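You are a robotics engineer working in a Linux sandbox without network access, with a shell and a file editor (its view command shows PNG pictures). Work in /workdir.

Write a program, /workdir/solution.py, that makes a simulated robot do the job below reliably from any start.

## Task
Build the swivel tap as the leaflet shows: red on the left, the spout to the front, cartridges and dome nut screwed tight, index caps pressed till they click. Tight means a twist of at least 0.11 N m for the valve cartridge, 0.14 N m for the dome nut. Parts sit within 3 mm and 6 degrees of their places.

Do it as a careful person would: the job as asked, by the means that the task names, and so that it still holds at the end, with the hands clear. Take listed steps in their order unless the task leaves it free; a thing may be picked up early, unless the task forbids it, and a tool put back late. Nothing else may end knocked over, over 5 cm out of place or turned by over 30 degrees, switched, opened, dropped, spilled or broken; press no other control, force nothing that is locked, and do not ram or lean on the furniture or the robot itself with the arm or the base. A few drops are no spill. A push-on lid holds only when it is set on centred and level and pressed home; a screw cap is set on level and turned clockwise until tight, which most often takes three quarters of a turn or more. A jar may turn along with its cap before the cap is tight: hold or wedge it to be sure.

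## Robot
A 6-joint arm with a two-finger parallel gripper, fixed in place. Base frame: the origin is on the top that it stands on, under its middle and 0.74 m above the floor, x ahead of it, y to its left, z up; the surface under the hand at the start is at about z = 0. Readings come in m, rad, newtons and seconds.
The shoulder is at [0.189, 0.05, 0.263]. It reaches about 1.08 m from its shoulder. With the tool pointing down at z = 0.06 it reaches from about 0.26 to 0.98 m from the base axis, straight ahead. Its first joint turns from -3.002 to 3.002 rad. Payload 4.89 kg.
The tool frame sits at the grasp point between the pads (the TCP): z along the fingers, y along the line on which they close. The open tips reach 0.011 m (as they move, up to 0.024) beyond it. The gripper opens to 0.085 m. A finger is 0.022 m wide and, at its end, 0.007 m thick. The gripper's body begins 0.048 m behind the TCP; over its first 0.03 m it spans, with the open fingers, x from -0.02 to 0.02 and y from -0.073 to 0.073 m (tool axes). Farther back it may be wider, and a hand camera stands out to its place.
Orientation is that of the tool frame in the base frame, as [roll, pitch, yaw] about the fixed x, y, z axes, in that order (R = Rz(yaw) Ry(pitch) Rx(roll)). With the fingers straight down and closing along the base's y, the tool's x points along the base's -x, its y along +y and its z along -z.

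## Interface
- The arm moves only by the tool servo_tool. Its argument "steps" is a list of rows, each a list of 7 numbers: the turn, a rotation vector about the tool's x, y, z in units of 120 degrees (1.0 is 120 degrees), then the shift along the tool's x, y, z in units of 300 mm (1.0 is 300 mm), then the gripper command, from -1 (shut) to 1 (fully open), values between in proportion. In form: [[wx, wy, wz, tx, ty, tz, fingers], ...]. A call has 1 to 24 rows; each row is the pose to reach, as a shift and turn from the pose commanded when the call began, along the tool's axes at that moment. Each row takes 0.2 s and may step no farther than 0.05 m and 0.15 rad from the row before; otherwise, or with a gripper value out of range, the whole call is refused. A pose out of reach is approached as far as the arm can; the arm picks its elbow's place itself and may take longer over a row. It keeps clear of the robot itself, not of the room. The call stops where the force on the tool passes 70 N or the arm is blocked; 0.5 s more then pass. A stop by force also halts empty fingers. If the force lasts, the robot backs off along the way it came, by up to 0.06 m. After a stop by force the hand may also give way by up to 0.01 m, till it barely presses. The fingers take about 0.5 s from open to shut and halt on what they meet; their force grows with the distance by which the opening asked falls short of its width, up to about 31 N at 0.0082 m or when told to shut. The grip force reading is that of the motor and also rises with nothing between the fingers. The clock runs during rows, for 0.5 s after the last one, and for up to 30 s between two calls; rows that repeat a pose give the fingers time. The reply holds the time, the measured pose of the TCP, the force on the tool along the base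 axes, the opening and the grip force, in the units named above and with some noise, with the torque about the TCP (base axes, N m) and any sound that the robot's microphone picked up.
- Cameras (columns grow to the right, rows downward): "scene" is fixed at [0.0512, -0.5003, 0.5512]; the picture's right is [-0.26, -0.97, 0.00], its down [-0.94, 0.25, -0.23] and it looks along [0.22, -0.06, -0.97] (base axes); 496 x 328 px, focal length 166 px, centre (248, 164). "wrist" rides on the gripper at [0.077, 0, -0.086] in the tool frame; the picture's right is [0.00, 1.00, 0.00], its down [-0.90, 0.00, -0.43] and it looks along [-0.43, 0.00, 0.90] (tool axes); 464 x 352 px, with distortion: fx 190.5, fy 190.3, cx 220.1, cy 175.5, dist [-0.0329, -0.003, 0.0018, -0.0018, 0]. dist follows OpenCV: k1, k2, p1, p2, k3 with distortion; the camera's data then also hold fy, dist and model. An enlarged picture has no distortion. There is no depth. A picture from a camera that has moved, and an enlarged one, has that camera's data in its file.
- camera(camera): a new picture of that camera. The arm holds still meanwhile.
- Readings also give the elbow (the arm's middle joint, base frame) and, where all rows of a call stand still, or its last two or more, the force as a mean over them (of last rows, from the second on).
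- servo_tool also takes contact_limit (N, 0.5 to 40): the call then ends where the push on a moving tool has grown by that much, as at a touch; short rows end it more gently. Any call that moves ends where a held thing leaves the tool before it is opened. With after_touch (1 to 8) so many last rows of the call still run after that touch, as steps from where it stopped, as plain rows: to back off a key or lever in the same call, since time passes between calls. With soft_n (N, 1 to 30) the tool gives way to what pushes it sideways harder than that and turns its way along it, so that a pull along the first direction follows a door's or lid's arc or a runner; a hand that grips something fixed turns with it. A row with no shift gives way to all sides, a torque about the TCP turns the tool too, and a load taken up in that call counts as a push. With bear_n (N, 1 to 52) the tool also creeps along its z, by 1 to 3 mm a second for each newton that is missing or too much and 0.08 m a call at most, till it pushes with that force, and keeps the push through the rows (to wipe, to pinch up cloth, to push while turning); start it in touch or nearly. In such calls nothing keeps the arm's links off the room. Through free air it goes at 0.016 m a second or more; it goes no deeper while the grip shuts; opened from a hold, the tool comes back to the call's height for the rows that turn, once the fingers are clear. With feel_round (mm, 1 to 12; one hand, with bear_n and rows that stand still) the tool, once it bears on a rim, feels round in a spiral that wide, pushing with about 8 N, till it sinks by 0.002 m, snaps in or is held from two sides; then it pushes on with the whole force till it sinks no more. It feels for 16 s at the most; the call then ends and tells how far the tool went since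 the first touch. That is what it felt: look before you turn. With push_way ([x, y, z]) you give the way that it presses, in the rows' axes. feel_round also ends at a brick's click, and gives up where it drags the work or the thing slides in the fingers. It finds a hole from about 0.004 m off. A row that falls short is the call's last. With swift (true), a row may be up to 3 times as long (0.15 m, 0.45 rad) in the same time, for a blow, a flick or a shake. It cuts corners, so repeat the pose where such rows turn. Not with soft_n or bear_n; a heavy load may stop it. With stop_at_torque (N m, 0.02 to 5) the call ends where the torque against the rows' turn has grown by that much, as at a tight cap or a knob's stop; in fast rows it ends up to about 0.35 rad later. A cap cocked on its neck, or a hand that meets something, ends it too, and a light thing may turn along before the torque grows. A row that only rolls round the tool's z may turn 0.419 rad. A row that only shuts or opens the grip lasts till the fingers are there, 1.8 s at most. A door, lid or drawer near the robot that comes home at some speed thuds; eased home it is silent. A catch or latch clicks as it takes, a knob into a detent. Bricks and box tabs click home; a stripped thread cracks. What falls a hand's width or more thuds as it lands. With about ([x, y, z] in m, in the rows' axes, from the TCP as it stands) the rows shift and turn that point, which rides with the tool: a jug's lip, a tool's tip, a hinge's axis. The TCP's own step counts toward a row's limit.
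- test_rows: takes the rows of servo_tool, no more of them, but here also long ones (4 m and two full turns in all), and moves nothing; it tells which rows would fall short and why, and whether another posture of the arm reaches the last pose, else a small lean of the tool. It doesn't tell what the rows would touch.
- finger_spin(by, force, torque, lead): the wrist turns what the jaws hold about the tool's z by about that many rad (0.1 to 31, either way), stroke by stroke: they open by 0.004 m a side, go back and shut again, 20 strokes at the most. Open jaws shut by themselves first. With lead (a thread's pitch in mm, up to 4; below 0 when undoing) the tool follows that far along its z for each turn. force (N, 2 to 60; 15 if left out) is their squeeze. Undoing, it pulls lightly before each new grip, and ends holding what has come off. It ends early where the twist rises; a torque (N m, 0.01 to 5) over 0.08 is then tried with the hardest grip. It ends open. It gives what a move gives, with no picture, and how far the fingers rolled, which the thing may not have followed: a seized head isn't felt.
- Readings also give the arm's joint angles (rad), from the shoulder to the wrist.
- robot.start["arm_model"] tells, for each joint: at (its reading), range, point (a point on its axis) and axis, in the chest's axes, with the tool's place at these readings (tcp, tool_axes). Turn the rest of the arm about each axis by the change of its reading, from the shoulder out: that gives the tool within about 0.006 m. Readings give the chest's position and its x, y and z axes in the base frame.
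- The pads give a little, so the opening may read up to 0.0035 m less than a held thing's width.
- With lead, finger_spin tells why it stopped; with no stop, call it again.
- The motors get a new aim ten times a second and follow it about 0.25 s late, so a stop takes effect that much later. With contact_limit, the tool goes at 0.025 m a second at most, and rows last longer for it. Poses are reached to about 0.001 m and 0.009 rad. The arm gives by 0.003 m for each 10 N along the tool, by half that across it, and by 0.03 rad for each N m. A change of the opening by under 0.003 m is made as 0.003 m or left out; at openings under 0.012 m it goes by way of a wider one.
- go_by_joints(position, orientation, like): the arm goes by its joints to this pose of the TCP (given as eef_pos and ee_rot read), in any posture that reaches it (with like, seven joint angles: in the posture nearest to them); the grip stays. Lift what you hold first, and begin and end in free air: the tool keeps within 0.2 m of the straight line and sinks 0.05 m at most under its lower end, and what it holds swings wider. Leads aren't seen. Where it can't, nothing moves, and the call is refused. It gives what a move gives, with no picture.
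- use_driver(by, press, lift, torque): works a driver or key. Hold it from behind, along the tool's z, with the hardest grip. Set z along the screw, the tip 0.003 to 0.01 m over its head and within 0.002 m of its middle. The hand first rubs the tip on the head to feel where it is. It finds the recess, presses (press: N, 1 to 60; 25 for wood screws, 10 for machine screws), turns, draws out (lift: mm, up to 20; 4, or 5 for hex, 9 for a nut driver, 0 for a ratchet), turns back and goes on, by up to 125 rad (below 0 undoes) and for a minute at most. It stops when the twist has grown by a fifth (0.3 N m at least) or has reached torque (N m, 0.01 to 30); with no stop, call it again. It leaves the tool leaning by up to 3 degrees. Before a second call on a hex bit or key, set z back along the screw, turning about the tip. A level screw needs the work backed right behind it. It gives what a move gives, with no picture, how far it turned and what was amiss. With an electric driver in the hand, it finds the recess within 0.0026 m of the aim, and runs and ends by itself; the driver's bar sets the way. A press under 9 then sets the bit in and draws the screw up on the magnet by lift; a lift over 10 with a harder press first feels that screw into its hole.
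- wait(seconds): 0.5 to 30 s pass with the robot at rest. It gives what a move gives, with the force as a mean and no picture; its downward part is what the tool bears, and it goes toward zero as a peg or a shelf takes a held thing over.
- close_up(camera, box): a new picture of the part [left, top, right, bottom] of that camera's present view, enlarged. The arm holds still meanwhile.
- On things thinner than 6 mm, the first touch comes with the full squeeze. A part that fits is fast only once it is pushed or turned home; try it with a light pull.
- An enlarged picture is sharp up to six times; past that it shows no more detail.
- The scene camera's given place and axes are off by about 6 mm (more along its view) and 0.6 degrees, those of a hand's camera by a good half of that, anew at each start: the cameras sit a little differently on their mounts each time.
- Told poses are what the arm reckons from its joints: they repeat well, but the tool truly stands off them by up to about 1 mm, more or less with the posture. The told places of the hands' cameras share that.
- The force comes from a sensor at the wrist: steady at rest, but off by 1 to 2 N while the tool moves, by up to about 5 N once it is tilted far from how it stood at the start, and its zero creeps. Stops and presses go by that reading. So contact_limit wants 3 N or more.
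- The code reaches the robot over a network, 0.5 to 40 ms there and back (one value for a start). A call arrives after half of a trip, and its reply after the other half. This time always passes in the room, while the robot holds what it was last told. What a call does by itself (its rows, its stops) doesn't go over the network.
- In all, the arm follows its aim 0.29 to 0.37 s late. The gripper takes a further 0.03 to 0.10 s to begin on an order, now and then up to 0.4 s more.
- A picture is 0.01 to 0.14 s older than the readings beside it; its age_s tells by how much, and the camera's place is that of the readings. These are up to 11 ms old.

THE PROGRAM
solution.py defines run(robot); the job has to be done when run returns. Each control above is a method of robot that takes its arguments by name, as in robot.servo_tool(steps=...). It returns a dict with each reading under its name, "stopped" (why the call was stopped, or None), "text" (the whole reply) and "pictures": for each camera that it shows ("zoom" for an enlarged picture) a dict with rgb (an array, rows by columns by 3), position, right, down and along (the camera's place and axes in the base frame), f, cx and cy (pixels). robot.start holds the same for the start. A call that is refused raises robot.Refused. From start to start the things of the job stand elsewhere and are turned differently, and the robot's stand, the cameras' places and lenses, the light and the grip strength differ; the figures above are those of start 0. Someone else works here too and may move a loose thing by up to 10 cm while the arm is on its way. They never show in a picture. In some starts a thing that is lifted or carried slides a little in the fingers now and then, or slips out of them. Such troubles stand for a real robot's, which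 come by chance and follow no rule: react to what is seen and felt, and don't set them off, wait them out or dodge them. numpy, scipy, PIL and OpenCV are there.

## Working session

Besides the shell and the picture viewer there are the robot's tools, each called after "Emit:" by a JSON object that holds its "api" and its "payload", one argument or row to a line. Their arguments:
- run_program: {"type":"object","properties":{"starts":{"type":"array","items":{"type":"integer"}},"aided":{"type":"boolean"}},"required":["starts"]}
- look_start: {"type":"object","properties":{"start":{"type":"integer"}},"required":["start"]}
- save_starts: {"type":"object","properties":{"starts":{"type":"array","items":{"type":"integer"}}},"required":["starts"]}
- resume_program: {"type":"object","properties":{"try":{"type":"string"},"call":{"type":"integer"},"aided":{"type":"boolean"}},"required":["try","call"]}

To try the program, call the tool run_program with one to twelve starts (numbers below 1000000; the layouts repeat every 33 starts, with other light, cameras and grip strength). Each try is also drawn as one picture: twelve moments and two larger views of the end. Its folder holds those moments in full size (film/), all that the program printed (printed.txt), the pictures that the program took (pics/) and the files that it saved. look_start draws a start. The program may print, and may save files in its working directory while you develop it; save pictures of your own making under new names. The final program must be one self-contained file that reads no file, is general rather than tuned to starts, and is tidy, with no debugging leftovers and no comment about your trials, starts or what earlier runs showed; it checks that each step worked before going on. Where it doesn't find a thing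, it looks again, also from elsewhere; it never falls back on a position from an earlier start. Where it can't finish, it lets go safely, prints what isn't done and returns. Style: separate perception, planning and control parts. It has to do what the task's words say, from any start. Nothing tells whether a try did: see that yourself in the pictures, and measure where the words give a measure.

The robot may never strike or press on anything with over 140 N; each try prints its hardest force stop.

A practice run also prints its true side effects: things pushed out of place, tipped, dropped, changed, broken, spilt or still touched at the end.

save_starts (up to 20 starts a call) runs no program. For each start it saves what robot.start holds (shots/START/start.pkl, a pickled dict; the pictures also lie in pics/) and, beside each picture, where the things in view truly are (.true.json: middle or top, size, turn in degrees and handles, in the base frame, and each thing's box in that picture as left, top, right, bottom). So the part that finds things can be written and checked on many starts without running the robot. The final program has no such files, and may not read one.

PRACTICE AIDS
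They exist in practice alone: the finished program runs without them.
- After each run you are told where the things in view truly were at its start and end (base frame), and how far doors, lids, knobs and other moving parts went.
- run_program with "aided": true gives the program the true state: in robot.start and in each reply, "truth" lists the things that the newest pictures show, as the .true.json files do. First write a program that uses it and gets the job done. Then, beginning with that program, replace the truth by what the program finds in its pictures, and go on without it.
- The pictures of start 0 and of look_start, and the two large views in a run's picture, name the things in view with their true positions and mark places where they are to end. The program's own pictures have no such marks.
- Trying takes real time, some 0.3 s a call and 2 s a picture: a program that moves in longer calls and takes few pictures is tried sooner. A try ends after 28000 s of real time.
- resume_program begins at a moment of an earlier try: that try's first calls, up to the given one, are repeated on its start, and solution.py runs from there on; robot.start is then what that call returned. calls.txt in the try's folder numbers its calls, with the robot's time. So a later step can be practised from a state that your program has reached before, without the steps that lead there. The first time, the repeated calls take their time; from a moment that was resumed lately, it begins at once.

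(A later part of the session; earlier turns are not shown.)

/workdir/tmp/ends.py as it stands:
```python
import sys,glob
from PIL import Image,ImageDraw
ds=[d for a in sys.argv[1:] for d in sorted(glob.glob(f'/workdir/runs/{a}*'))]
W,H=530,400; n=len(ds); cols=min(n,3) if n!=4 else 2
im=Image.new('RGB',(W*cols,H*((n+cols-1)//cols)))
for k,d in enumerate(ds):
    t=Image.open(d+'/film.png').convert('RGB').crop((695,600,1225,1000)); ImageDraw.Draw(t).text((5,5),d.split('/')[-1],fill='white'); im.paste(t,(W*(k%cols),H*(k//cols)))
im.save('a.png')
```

View /workdir/tmp/a.png

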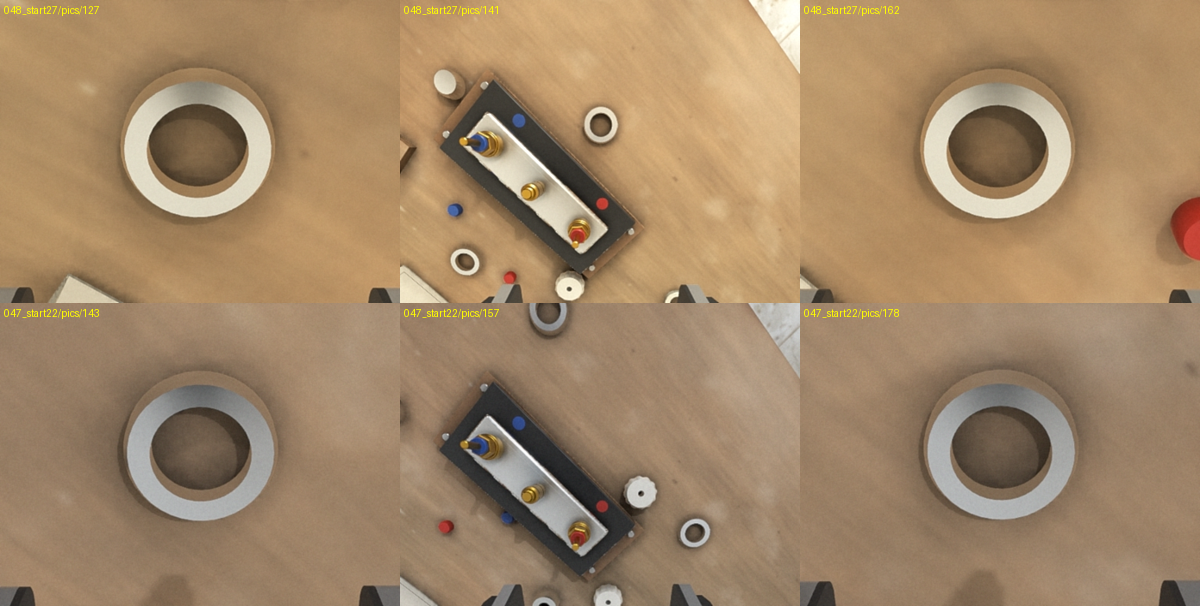

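Emit:
{"api": "run_program", "payload": {
  "starts": [3308,3313,3314,3319,3302,3305,3307,3310,3316,3317]
}}

```text
start 3308: the program ran to its end; ended at 1276 s after 625 calls; force stops 0; side effects: none; picture: runs/049_start3308/film.png
truly, at the start (base frame, m): base ring middle [0.969, -0.119, 0.005], turned -158.0 degrees; valve shroud middle [0.344, -0.001, 0.015], turned -112.0 degrees; fluted handle middle [0.582, 0.13, 0.012], turned 39.0 degrees; base ring middle [0.452, -0.17, 0.005], turned -151.0 degrees; valve shroud middle [0.449, 0.089, 0.015], turned 66.0 degrees; fluted handle middle [0.234, -0.136, 0.012], turned -158.0 degrees; bearing ring middle [0.548, 0.054, 0.005], turned -146.0 degrees; swivel spout middle [0.971, -0.038, 0.015], turned 39.0 degrees; valve cartridge middle [0.88, 0.042, 0.041], turned 2.0 degrees; index cap middle [0.601, -0.009, 0.006], turned 1.0 degrees; valve cartridge middle [0.825, 0.041, 0.041], turned 2.0 degrees; index cap middle [0.527, -0.006, 0.006], turned 19.0 degrees; dome nut middle [0.777, -0.096, 0.01], turned 53.0 degrees; leaflet middle [0.579, 0.294, 0.133], turned 0.0 degrees
truly, at the end (base frame, m): base ring middle [0.625, -0.082, 0.063], turned -39.0 degrees; valve shroud middle [0.625, -0.083, 0.083], turned -98.0 degrees; fluted handle middle [0.473, -0.082, 0.111], turned 54.0 degrees; base ring middle [0.473, -0.082, 0.063], turned 89.0 degrees; valve shroud middle [0.472, -0.082, 0.083], turned 49.0 degrees; fluted handle middle [0.624, -0.082, 0.111], turned -128.0 degrees; bearing ring middle [0.549, -0.082, 0.063], turned -132.0 degrees; swivel spout middle [0.549, -0.144, 0.096], turned 1.0 degrees; index cap middle [0.473, -0.082, 0.13], turned -27.0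 degrees; index cap middle [0.625, -0.082, 0.13], turned 14.0 degrees; dome nut middle [0.549, -0.082, 0.115], turned 116.0 degrees; leaflet middle [0.579, 0.294, 0.133], turned 0.0 degrees

start 3313: the program ran to its end; ended at 1047 s after 501 calls; force stops 0; side effects: none; picture: runs/049_start3313/film.png
truly, at the start (base frame, m): base ring middle [0.352, 0.111, 0.005], turned 8.0 degrees; valve shroud middle [0.726, -0.172, 0.015], turned -82.0 degrees; fluted handle middle [0.533, -0.256, 0.012], turned -88.0 degrees; base ring middle [0.656, 0.084, 0.005], turned -102.0 degrees; valve shroud middle [0.382, -0.153, 0.015], turned -23.0 degrees; fluted handle middle [0.386, -0.236, 0.012], turned -120.0 degrees; bearing ring middle [0.816, -0.054, 0.005], turned 128.0 degrees; swivel spout middle [0.185, -0.157, 0.032], turned -13.0 degrees; valve cartridge middle [0.22, -0.214, 0.041], turned 163.0 degrees; index cap middle [0.579, -0.172, 0.006], turned 179.0 degrees; valve cartridge middle [0.273, -0.23, 0.041], turned 163.0 degrees; index cap middle [0.535, -0.198, 0.006], turned 149.0 degrees; dome nut middle [0.391, 0.006, 0.01], turned 163.0 degrees
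truly, at the end (base frame, m): base ring middle [0.475, -0.068, 0.063], turned -21.0 degrees; valve shroud middle [0.626, -0.068, 0.083], turned -67.0 degrees; fluted handle middle [0.474, -0.067, 0.111], turned -73.0 degrees; base ring middle [0.626, -0.068, 0.063], turned -101.0 degrees; valve shroud middle [0.474, -0.068, 0.083], turned -73.0 degrees; fluted handle middle [0.626, -0.068, 0.111], turned 45.0 degrees; bearing ring middle [0.551, -0.068, 0.063], turned 112.0 degrees; swivel spout middle [0.55, -0.006, 0.096], turned -180.0 degrees; index cap middle [0.626, -0.068, 0.13], turned 118.0 degrees; index cap middle [0.474, -0.068, 0.13], turned 144.0 degrees; dome nut middle [0.55, -0.068, 0.114], turned 168.0 degrees; leaflet middle [0.547, -0.447, 0.133], turned 178.0 degrees

start 3314: the program ran to its end; ended at 1135 s after 551 calls; force stops 0; side effects: none; picture: runs/049_start3314/film.png
truly, at the start (base frame, m): base ring middle [0.423, -0.433, 0.005], turned 24.0 degrees; valve shroud middle [0.758, -0.195, 0.015], turned 26.0 degrees; fluted handle middle [0.749, -0.406, 0.012], turned 14.0 degrees; base ring middle [0.579, -0.358, 0.005], turned 56.0 degrees; valve shroud middle [0.358, -0.255, 0.015], turned -74.0 degrees; fluted handle middle [0.784, -0.317, 0.012], turned 125.0 degrees; bearing ring middle [0.549, -0.135, 0.005], turned 153.0 degrees; swivel spout middle [0.151, -0.376, 0.032], turned -1.0 degrees; valve cartridge middle [0.254, -0.394, 0.041], turned -166.0 degrees; valve cartridge middle [0.307, -0.381, 0.041], turned -166.0 degrees; index cap middle [0.395, -0.329, 0.006], turned 141.0 degrees; dome nut middle [0.288, -0.186, 0.01], turned 179.0 degrees; peg stand middle [0.234, -0.399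, 0.027], turned -166.0 degrees; masking tape roll middle [0.03, -0.608, 0.012], turned 180.0 degrees
truly, at the end (base frame, m): base ring middle [0.626, -0.218, 0.063], turned 65.0 degrees; valve shroud middle [0.627, -0.218, 0.083], turned 22.0 degrees; fluted handle middle [0.626, -0.218, 0.111], turned -16.0 degrees; base ring middle [0.474, -0.218, 0.063], turned 52.0 degrees; valve shroud middle [0.474, -0.218, 0.083], turned -89.0 degrees; fluted handle middle [0.474, -0.218, 0.111], turned 5.0 degrees; bearing ring middle [0.551, -0.218, 0.063], turned -163.0 degrees; swivel spout middle [0.55, -0.156, 0.096], turned -180.0 degrees; index cap middle [0.626, -0.218, 0.13], turned -143.0 degrees; index cap middle [0.474, -0.218, 0.13], turned 156.0 degrees; dome nut middle [0.55, -0.218, 0.115], turned -157.0 degrees; leaflet middle [0.541, -0.596, 0.133], turned 178.0 degrees
base ring: the fingers did not close on the base ring as they should.
base ring: a free move ended early: stopped in row 7: the held thing left the tool; the commanded pose is now the measured one.
dome nut: a free move ended early: stopped in row 4: the held thing left the tool; the commanded pose is now the measured one.

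start 3319: the program ran to its end; ended at 986 s after 418 calls; force stops 0; side effects: none; picture: runs/049_start3319/film.png
truly, at the start (base frame, m): base ring middle [0.812, -0.298, 0.005], turned -88.0 degrees; valve shroud middle [0.4, -0.026, 0.015], turned -16.0 degrees; fluted handle middle [0.474, -0.221, 0.012], turned 177.0 degrees; base ring middle [0.582, 0.027, 0.005], turned 74.0 degrees; valve shroud middle [0.683, 0.042, 0.015], turned 98.0 degrees; fluted handle middle [0.65, -0.256, 0.012], turned -86.0 degrees; bearing ring middle [0.358, -0.102, 0.005], turned 98.0 degrees; swivel spout middle [0.952, -0.006, 0.025], turned 98.0 degrees; valve cartridge middle [0.883, 0.061, 0.041], turned 8.0 degrees; index cap middle [0.636, -0.036, 0.006], turned 121.0 degrees; valve cartridge middle [0.829, 0.054, 0.041], turned 8.0 degrees; index cap middle [0.748, 0.01, 0.006], turned 27.0 degrees; dome nut middle [0.935, -0.133, 0.01], turned 139.0 degrees
truly, at the end (base frame, m): base ring middle [0.522, -0.132, 0.063], turned -117.0 degrees; valve shroud middle [0.524, -0.132, 0.083], turned -16.0 degrees; fluted handle middle [0.675, -0.131, 0.111], turned 57.0 degrees; base ring middle [0.675, -0.132, 0.063], turned 60.0 degrees; valve shroud middle [0.675, -0.132, 0.083], turned 69.0 degrees; fluted handle middle [0.523, -0.132, 0.111], turned 4.0 degrees; bearing ring middle [0.599, -0.131, 0.063], turned 112.0 degrees; swivel spout middle [0.6, -0.194, 0.096], turned 1.0 degrees; index cap middle [0.523, -0.132, 0.13], turned 166.0 degrees; index cap middle [0.675, -0.131, 0.13], turned 11.0 degrees; dome nut middle [0.599, -0.131, 0.115], turned 143.0 degrees

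start 3302: the program ran to its end; ended at 1044 s after 472 calls; force stops 0; side effects: none; picture: runs/049_start3302/film.png
truly, at the start (base frame, m): base ring middle [0.805, -0.089, 0.005], turned -31.0 degrees; valve shroud middle [0.473, -0.027, 0.015], turned -41.0 degrees; fluted handle middle [0.54, -0.24, 0.012], turned 10.0 degrees; base ring middle [0.565, 0.08, 0.005], turned -180.0 degrees; valve shroud middle [0.6, -0.019, 0.015], turned -146.0 degrees; fluted handle middle [0.323, -0.029, 0.012], turned -15.0 degrees; bearing ring middle [0.349, -0.177, 0.004], turned -84.0 degrees; swivel spout middle [0.945, -0.021, 0.047], turned 5.0 degrees; index cap middle [0.658, 0.022, 0.006], turned -6.0 degrees; valve cartridge middle [0.81, 0.077, 0.041], turned -16.0 degrees; dome nut middle [0.885, -0.19, 0.01], turned -145.0 degrees
truly, at the end (base frame, m): base ring middle [0.677, -0.132, 0.063], turned -46.0 degrees; valve shroud middle [0.676, -0.132, 0.083], turned -12.0 degrees; fluted handle middle [0.524, -0.132, 0.111], turned 41.0 degrees; base ring middle [0.524, -0.132, 0.063], turned 165.0 degrees; valve shroud middle [0.524, -0.132, 0.083], turned -132.0 degrees; fluted handle middle [0.676, -0.132, 0.111], turned -29.0 degrees; bearing ring middle [0.601, -0.132, 0.062], turned -54.0 degrees; swivel spout middle [0.6, -0.194, 0.096], turned 0.0 degrees; index cap middle [0.524, -0.132, 0.13], turned -6.0 degrees; index cap middle [0.676, -0.132, 0.13], turned -88.0 degrees; dome nut middle [0.6, -0.132, 0.114], turned -137.0 degrees

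start 3305: the program ran to its end; ended at 994 s after 481 calls; force stops 0; side effects: none; picture: runs/049_start3305/film.png
truly, at the start (base frame, m): base ring middle [0.113, 0.356, 0.005], turned 105.0 degrees; valve shroud middle [0.137, 0.67, 0.015], turned 118.0 degrees; fluted handle middle [0.432, 0.811, 0.012], turned -98.0 degrees; base ring middle [0.355, 0.792, 0.005], turned -119.0 degrees; valve shroud middle [0.404, 0.509, 0.015], turned 26.0 degrees; fluted handle middle [0.343, 0.684, 0.012], turned 37.0 degrees; bearing ring middle [0.162, 0.81, 0.005], turned 152.0 degrees; swivel spout middle [0.364, 0.155, 0.048], turned -37.0 degrees; valve cartridge middle [0.359, 0.272, 0.041], turned -58.0 degrees; index cap middle [0.338, 0.527, 0.006], turned -71.0 degrees; valve cartridge middle [0.33, 0.318, 0.041], turned -58.0 degrees; index cap middle [0.338, 0.453, 0.006], turned -82.0 degrees; dome nut middle [0.181, 0.373, 0.01], turned -126.0 degrees; leaflet middle [0.588, 0.545, 0.133], turned -91.0 degrees; peg stand middle [0.37, 0.255, 0.027], turned -58.0 degrees
truly, at the end (base frame, m): base ring middle [0.218, 0.626, 0.063], turned 105.0 degrees; valve shroud middle [0.219, 0.475, 0.083], turned 177.0 degrees; fluted handle middle [0.218, 0.474, 0.111], turned -119.0 degrees; base ring middle [0.217, 0.474, 0.063], turned -81.0 degrees; valve shroud middle [0.219, 0.626, 0.083], turned 44.0 degrees; fluted handle middle [0.218, 0.626, 0.111], turned 158.0 degrees; bearing ring middle [0.218, 0.55, 0.063], turned 136.0 degrees; swivel spout middle [0.156, 0.55, 0.096], turned -90.0 degrees; index cap middle [0.218, 0.626, 0.13], turned -70.0 degrees; index cap middle [0.218, 0.474, 0.13], turned -68.0 degrees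; dome nut middle [0.218, 0.55, 0.115], turned -127.0 degrees; leaflet middle [0.588, 0.545, 0.133], turned -91.0 degrees
handle: a free move ended early: stopped in row 6: the held thing left the tool; the commanded pose is now the measured one.

start 3307: the program ran to its end; ended at 936 s after 424 calls; force stops 0; side effects: none; picture: runs/049_start3307/film.png
truly, at the start (base frame, m): base ring middle [0.608, -0.051, 0.005], turned -52.0 degrees; valve shroud middle [0.482, -0.374, 0.015], turned -101.0 degrees; fluted handle middle [0.682, 0.032, 0.012], turned 69.0 degrees; base ring middle [0.728, -0.298, 0.005], turned -115.0 degrees; valve shroud middle [0.45, 0.04, 0.015], turned -27.0 degrees; fluted handle middle [0.915, -0.234, 0.012], turned -62.0 degrees; bearing ring middle [0.824, -0.028, 0.005], turned 88.0 degrees; swivel spout middle [0.196, -0.265, 0.048], turned -164.0 degrees; valve cartridge middle [0.293, -0.331, 0.041], turned 175.0 degrees; index cap middle [0.569, -0.301, 0.006], turned -117.0 degrees; valve cartridge middle [0.348, -0.335, 0.041], turned 175.0 degrees; index cap middle [0.602, -0.252, 0.006], turned -141.0 degrees; dome nut middle [0.388, -0.149, 0.01], turned -111.0 degrees
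truly, at the end (base frame, m): base ring middle [0.524, -0.168, 0.063], turned -38.0 degrees; valve shroud middle [0.525, -0.168, 0.083], turned -74.0 degrees; fluted handle middle [0.676, -0.168, 0.111], turned 160.0 degrees; base ring middle [0.676, -0.168, 0.063], turned -105.0 degrees; valve shroud middle [0.676, -0.168, 0.083], turned -44.0 degrees; fluted handle middle [0.524, -0.168, 0.111], turned -62.0 degrees; bearing ring middle [0.601, -0.168, 0.063], turned 57.0 degrees; swivel spout middle [0.601, -0.106, 0.096], turned 179.0 degrees; index cap middle [0.676, -0.168, 0.13], turned -101.0 degrees; index cap middle [0.524, -0.168, 0.13], turned 98.0 degrees; dome nut middle [0.6, -0.168, 0.115], turned -87.0 degrees; leaflet middle [0.468, -0.522, 0.133], turned -178.0 degrees

start 3310: the program ran to its end; ended at 1310 s after 748 calls; force stops 0; side effects: none; picture: runs/049_start3310/film.png
truly, at the start (base frame, m): base ring middle [0.293, -0.952, 0.005], turned -110.0 degrees; valve shroud middle [0.016, -0.353, 0.015], turned -139.0 degrees; fluted handle middle [0.275, -0.273, 0.012], turned 15.0 degrees; base ring middle [0.406, -0.508, 0.005], turned -98.0 degrees; valve shroud middle [0.094, -0.525, 0.015], turned -122.0 degrees; fluted handle middle [0.196, -0.146, 0.012], turned 169.0 degrees; bearing ring middle [0.397, -0.353, 0.005], turned 74.0 degrees; swivel spout middle [0.353, -0.804, 0.048], turned -75.0 degrees; valve cartridge middle [0.421, -0.709, 0.041], turned -96.0 degrees; valve cartridge middle [0.426, -0.654, 0.041], turned -96.0 degrees; dome nut middle [0.254, -0.621, 0.01], turned -46.0 degrees
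truly, at the end (base frame, m): base ring middle [0.218, -0.527, 0.063], turned -138.0 degrees; valve shroud middle [0.218, -0.527, 0.083], turned -167.0 degrees; fluted handle middle [0.218, -0.374, 0.111], turned 15.0 degrees; base ring middle [0.218, -0.375, 0.063], turned 141.0 degrees; valve shroud middle [0.218, -0.375, 0.083], turned -106.0 degrees; fluted handle middle [0.218, -0.526, 0.111], turned 139.0 degrees; bearing ring middle [0.218, -0.45, 0.063], turned 41.0 degrees; swivel spout middle [0.156, -0.45, 0.096], turned -90.0 degrees; index cap middle [0.218, -0.374, 0.13], turned 36.0 degrees; index cap middle [0.218, -0.526, 0.13], turned 20.0 degrees; dome nut middle [0.218, -0.45, 0.115], turned -24.0 degrees; leaflet middle [0.597, -0.45, 0.133], turned -90.0 degrees
base ring: the hand met something beside the base ring.

start 3316: the program ran to its end; ended at 1037 s after 488 calls; force stops 0; side effects: none; picture: runs/049_start3316/film.png
truly, at the start (base frame, m): base ring middle [0.401, -0.175, 0.005], turned -47.0 degrees; valve shroud middle [0.695, -0.122, 0.015], turned -149.0 degrees; fluted handle middle [0.884, -0.347, 0.012], turned 158.0 degrees; base ring middle [0.73, -0.374, 0.005], turned -55.0 degrees; valve shroud middle [0.532, -0.398, 0.015], turned -99.0 degrees; fluted handle middle [0.6, -0.111, 0.012], turned 11.0 degrees; bearing ring middle [0.795, -0.125, 0.005], turned 56.0 degrees; swivel spout middle [0.199, -0.253, 0.048], turned 166.0 degrees; valve cartridge middle [0.25, -0.358, 0.041], turned 146.0 degrees; index cap middle [0.648, -0.351, 0.006], turned 66.0 degrees; valve cartridge middle [0.296, -0.389, 0.041], turned 146.0 degrees; index cap middle [0.482, -0.343, 0.006], turned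 106.0 degrees; dome nut middle [0.433, -0.301, 0.01], turned -162.0 degrees; peg stand middle [0.234, -0.347, 0.027], turned 146.0 degrees; leaflet middle [0.535, -0.599, 0.133], turned 178.0 degrees
truly, at the end (base frame, m): base ring middle [0.524, -0.218, 0.063], turned -47.0 degrees; valve shroud middle [0.525, -0.218, 0.083], turned -120.0 degrees; fluted handle middle [0.524, -0.218, 0.111], turned 146.0 degrees; base ring middle [0.676, -0.219, 0.063], turned -42.0 degrees; valve shroud middle [0.677, -0.218, 0.083], turned -84.0 degrees; fluted handle middle [0.676, -0.218, 0.111], turned 43.0 degrees; bearing ring middle [0.601, -0.218, 0.063], turned 52.0 degrees; swivel spout middle [0.6, -0.156, 0.096], turned 180.0 degrees; index cap middle [0.676, -0.218, 0.13], turned 81.0 degrees; index cap middle [0.524, -0.218, 0.13], turned 106.0 degrees; dome nut middle [0.6, -0.218, 0.114], turned -148.0 degrees; leaflet middle [0.535, -0.599, 0.133], turned 178.0 degrees
dome nut: the fingers did not close on the dome nut as they should.

start 3317: the program ran to its end; ended at 1196 s after 568 calls; force stops 0; side effects: none; picture: runs/049_start3317/film.png
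truly, at the start (base frame, m): base ring middle [0.684, -0.272, 0.005], turned -24.0 degrees; valve shroud middle [0.677, -0.045, 0.015], turned 104.0 degrees; fluted handle middle [0.72, -0.369, 0.012], turned 68.0 degrees; base ring middle [0.53, -0.362, 0.005], turned 121.0 degrees; valve shroud middle [0.442, -0.286, 0.015], turned 4.0 degrees; fluted handle middle [0.831, -0.319, 0.012], turned 122.0 degrees; bearing ring middle [0.941, -0.122, 0.005], turned 133.0 degrees; swivel spout middle [0.212, -0.28, 0.048], turned -162.0 degrees; valve cartridge middle [0.311, -0.342, 0.041], turned 178.0 degrees; index cap middle [0.558, -0.251, 0.006], turned -158.0 degrees; valve cartridge middle [0.366, -0.344, 0.041], turned 178.0 degrees; index cap middle [0.429, -0.197, 0.006], turned 114.0 degrees; dome nut middle [0.35, -0.215, 0.01], turned -81.0 degrees; peg stand middle [0.291, -0.341, 0.027], turned 178.0 degrees
truly, at the end (base frame, m): base ring middle [0.525, -0.168, 0.063], turned -131.0 degrees; valve shroud middle [0.677, -0.167, 0.083], turned 72.0 degrees; fluted handle middle [0.524, -0.168, 0.111], turned 82.0 degrees; base ring middle [0.676, -0.167, 0.063], turned 153.0 degrees; valve shroud middle [0.524, -0.167, 0.083], turned 75.0 degrees; fluted handle middle [0.676, -0.168, 0.111], turned 105.0 degrees; bearing ring middle [0.6, -0.168, 0.063], turned 119.0 degrees; swivel spout middle [0.601, -0.106, 0.096], turned 179.0 degrees; index cap middle [0.676, -0.168, 0.13], turned 82.0 degrees; index cap middle [0.524, -0.168, 0.13], turned 83.0 degrees; dome nut middle [0.6, -0.168, 0.115], turned -43.0 degrees; leaflet middle [0.592, -0.549, 0.133], turned 179.0 degrees
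base ring: the fingers did not close on the base ring as they should.
shroud: a free move ended early: stopped in row 5: the held thing left the tool; the commanded pose is now the measured one.
shroud: a guarded move ended early: stopped in row 4: the held thing left the tool; the commanded pose is now the measured one.
spout: a free move ended early: stopped in row 9: the held thing left the tool; the commanded pose is now the measured one.
```

```bash
cd /workdir/tmp; python3 ends.py 049_start; python3 - <<'EOF'
from PIL import Image
im=Image.open('/workdir/tmp/a.png'); im.resize((im.width*3//4,im.height*3//4),Image.LANCZOS).save('/workdir/tmp/a.png')
EOF
cd ../runs; for d in 049_*; do echo -n "$d spins $(grep -c finger_spin $d/calls.txt); "; done; echo
echo slips: $(cat 047_*/printed.txt 048_*/printed.txt 049_*/printed.txt | grep -c 'left the tool') in $(grep -l 'left the tool' 04[789]_*/printed.txt | wc -l) runs
echo empty: $(cat 04[789]_*/printed.txt | grep -c 'did not close'); echo met: $(cat 04[789]_*/printed.txt | grep -c 'met something'); echo other: $(cat 04[789]_*/printed.txt | grep -v 'met something\|did not close\|left the tool' | grep -c .)
md5sum ../solution.py 049_start3317/solution.py 047_start20/solution.py
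```

```text
049_start3302 spins 7; 049_start3305 spins 7; 049_start3307 spins 7; 049_start3308 spins 7; 049_start3310 spins 7; 049_start3313 spins 7; 049_start3314 spins 7; 049_start3316 spins 7; 049_start3317 spins 7; 049_start3319 spins 7; 
slips: 12 in 7 runs
empty: 6
met: 3
other: 0
5b976c55652086405cc6e32807b1f17e  ../solution.py
5b976c55652086405cc6e32807b1f17e  049_start3317/solution.py
5b976c55652086405cc6e32807b1f17e  047_start20/solution.py
```

View /workdir/tmp/a.png

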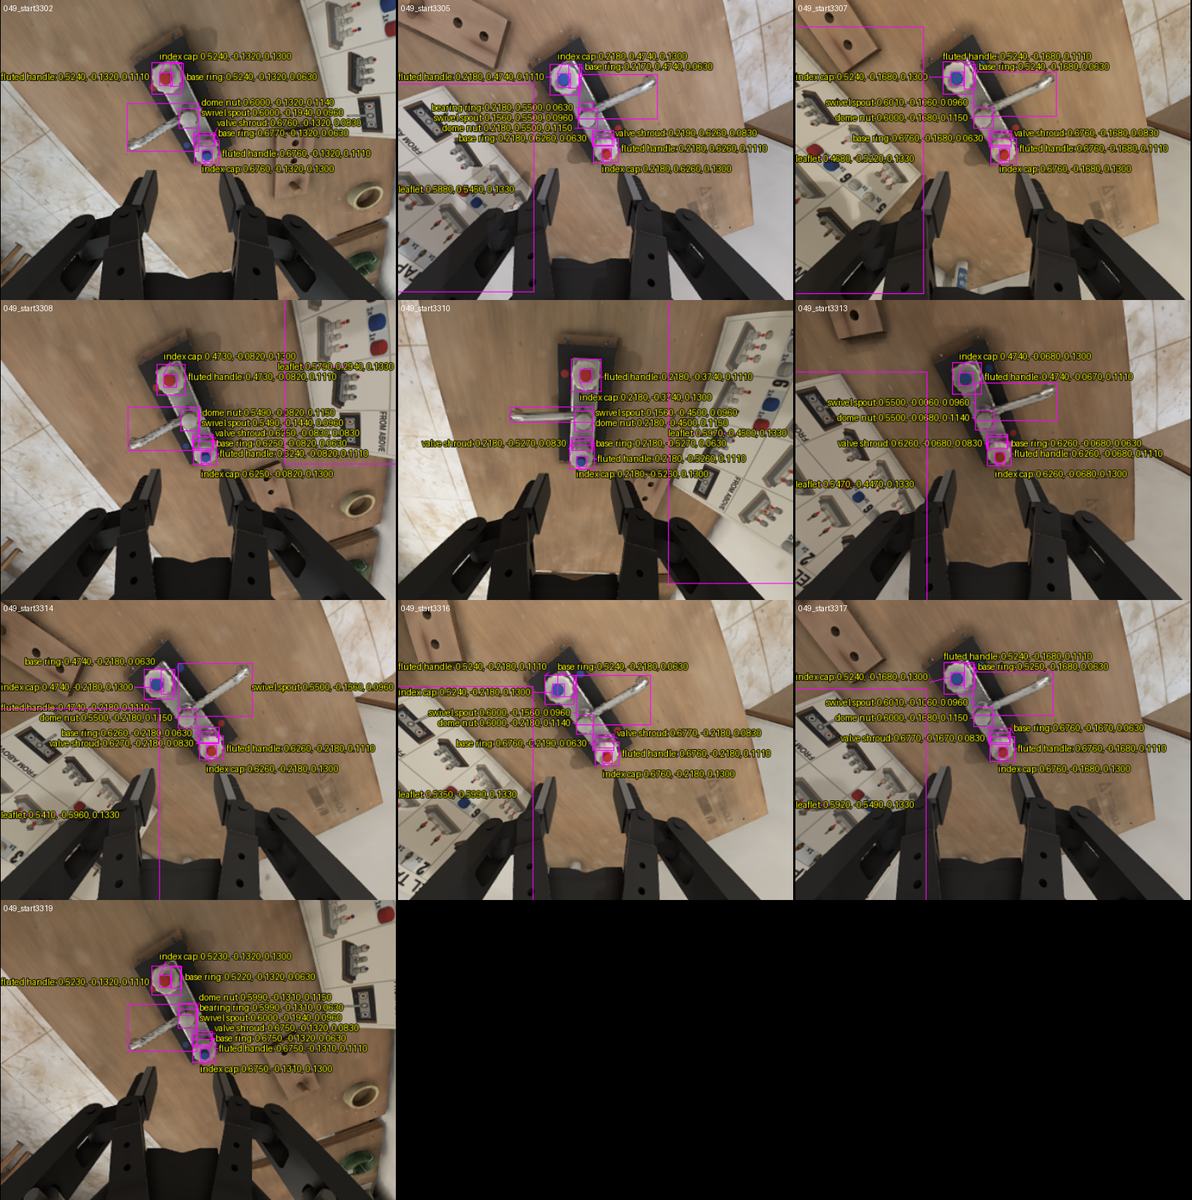

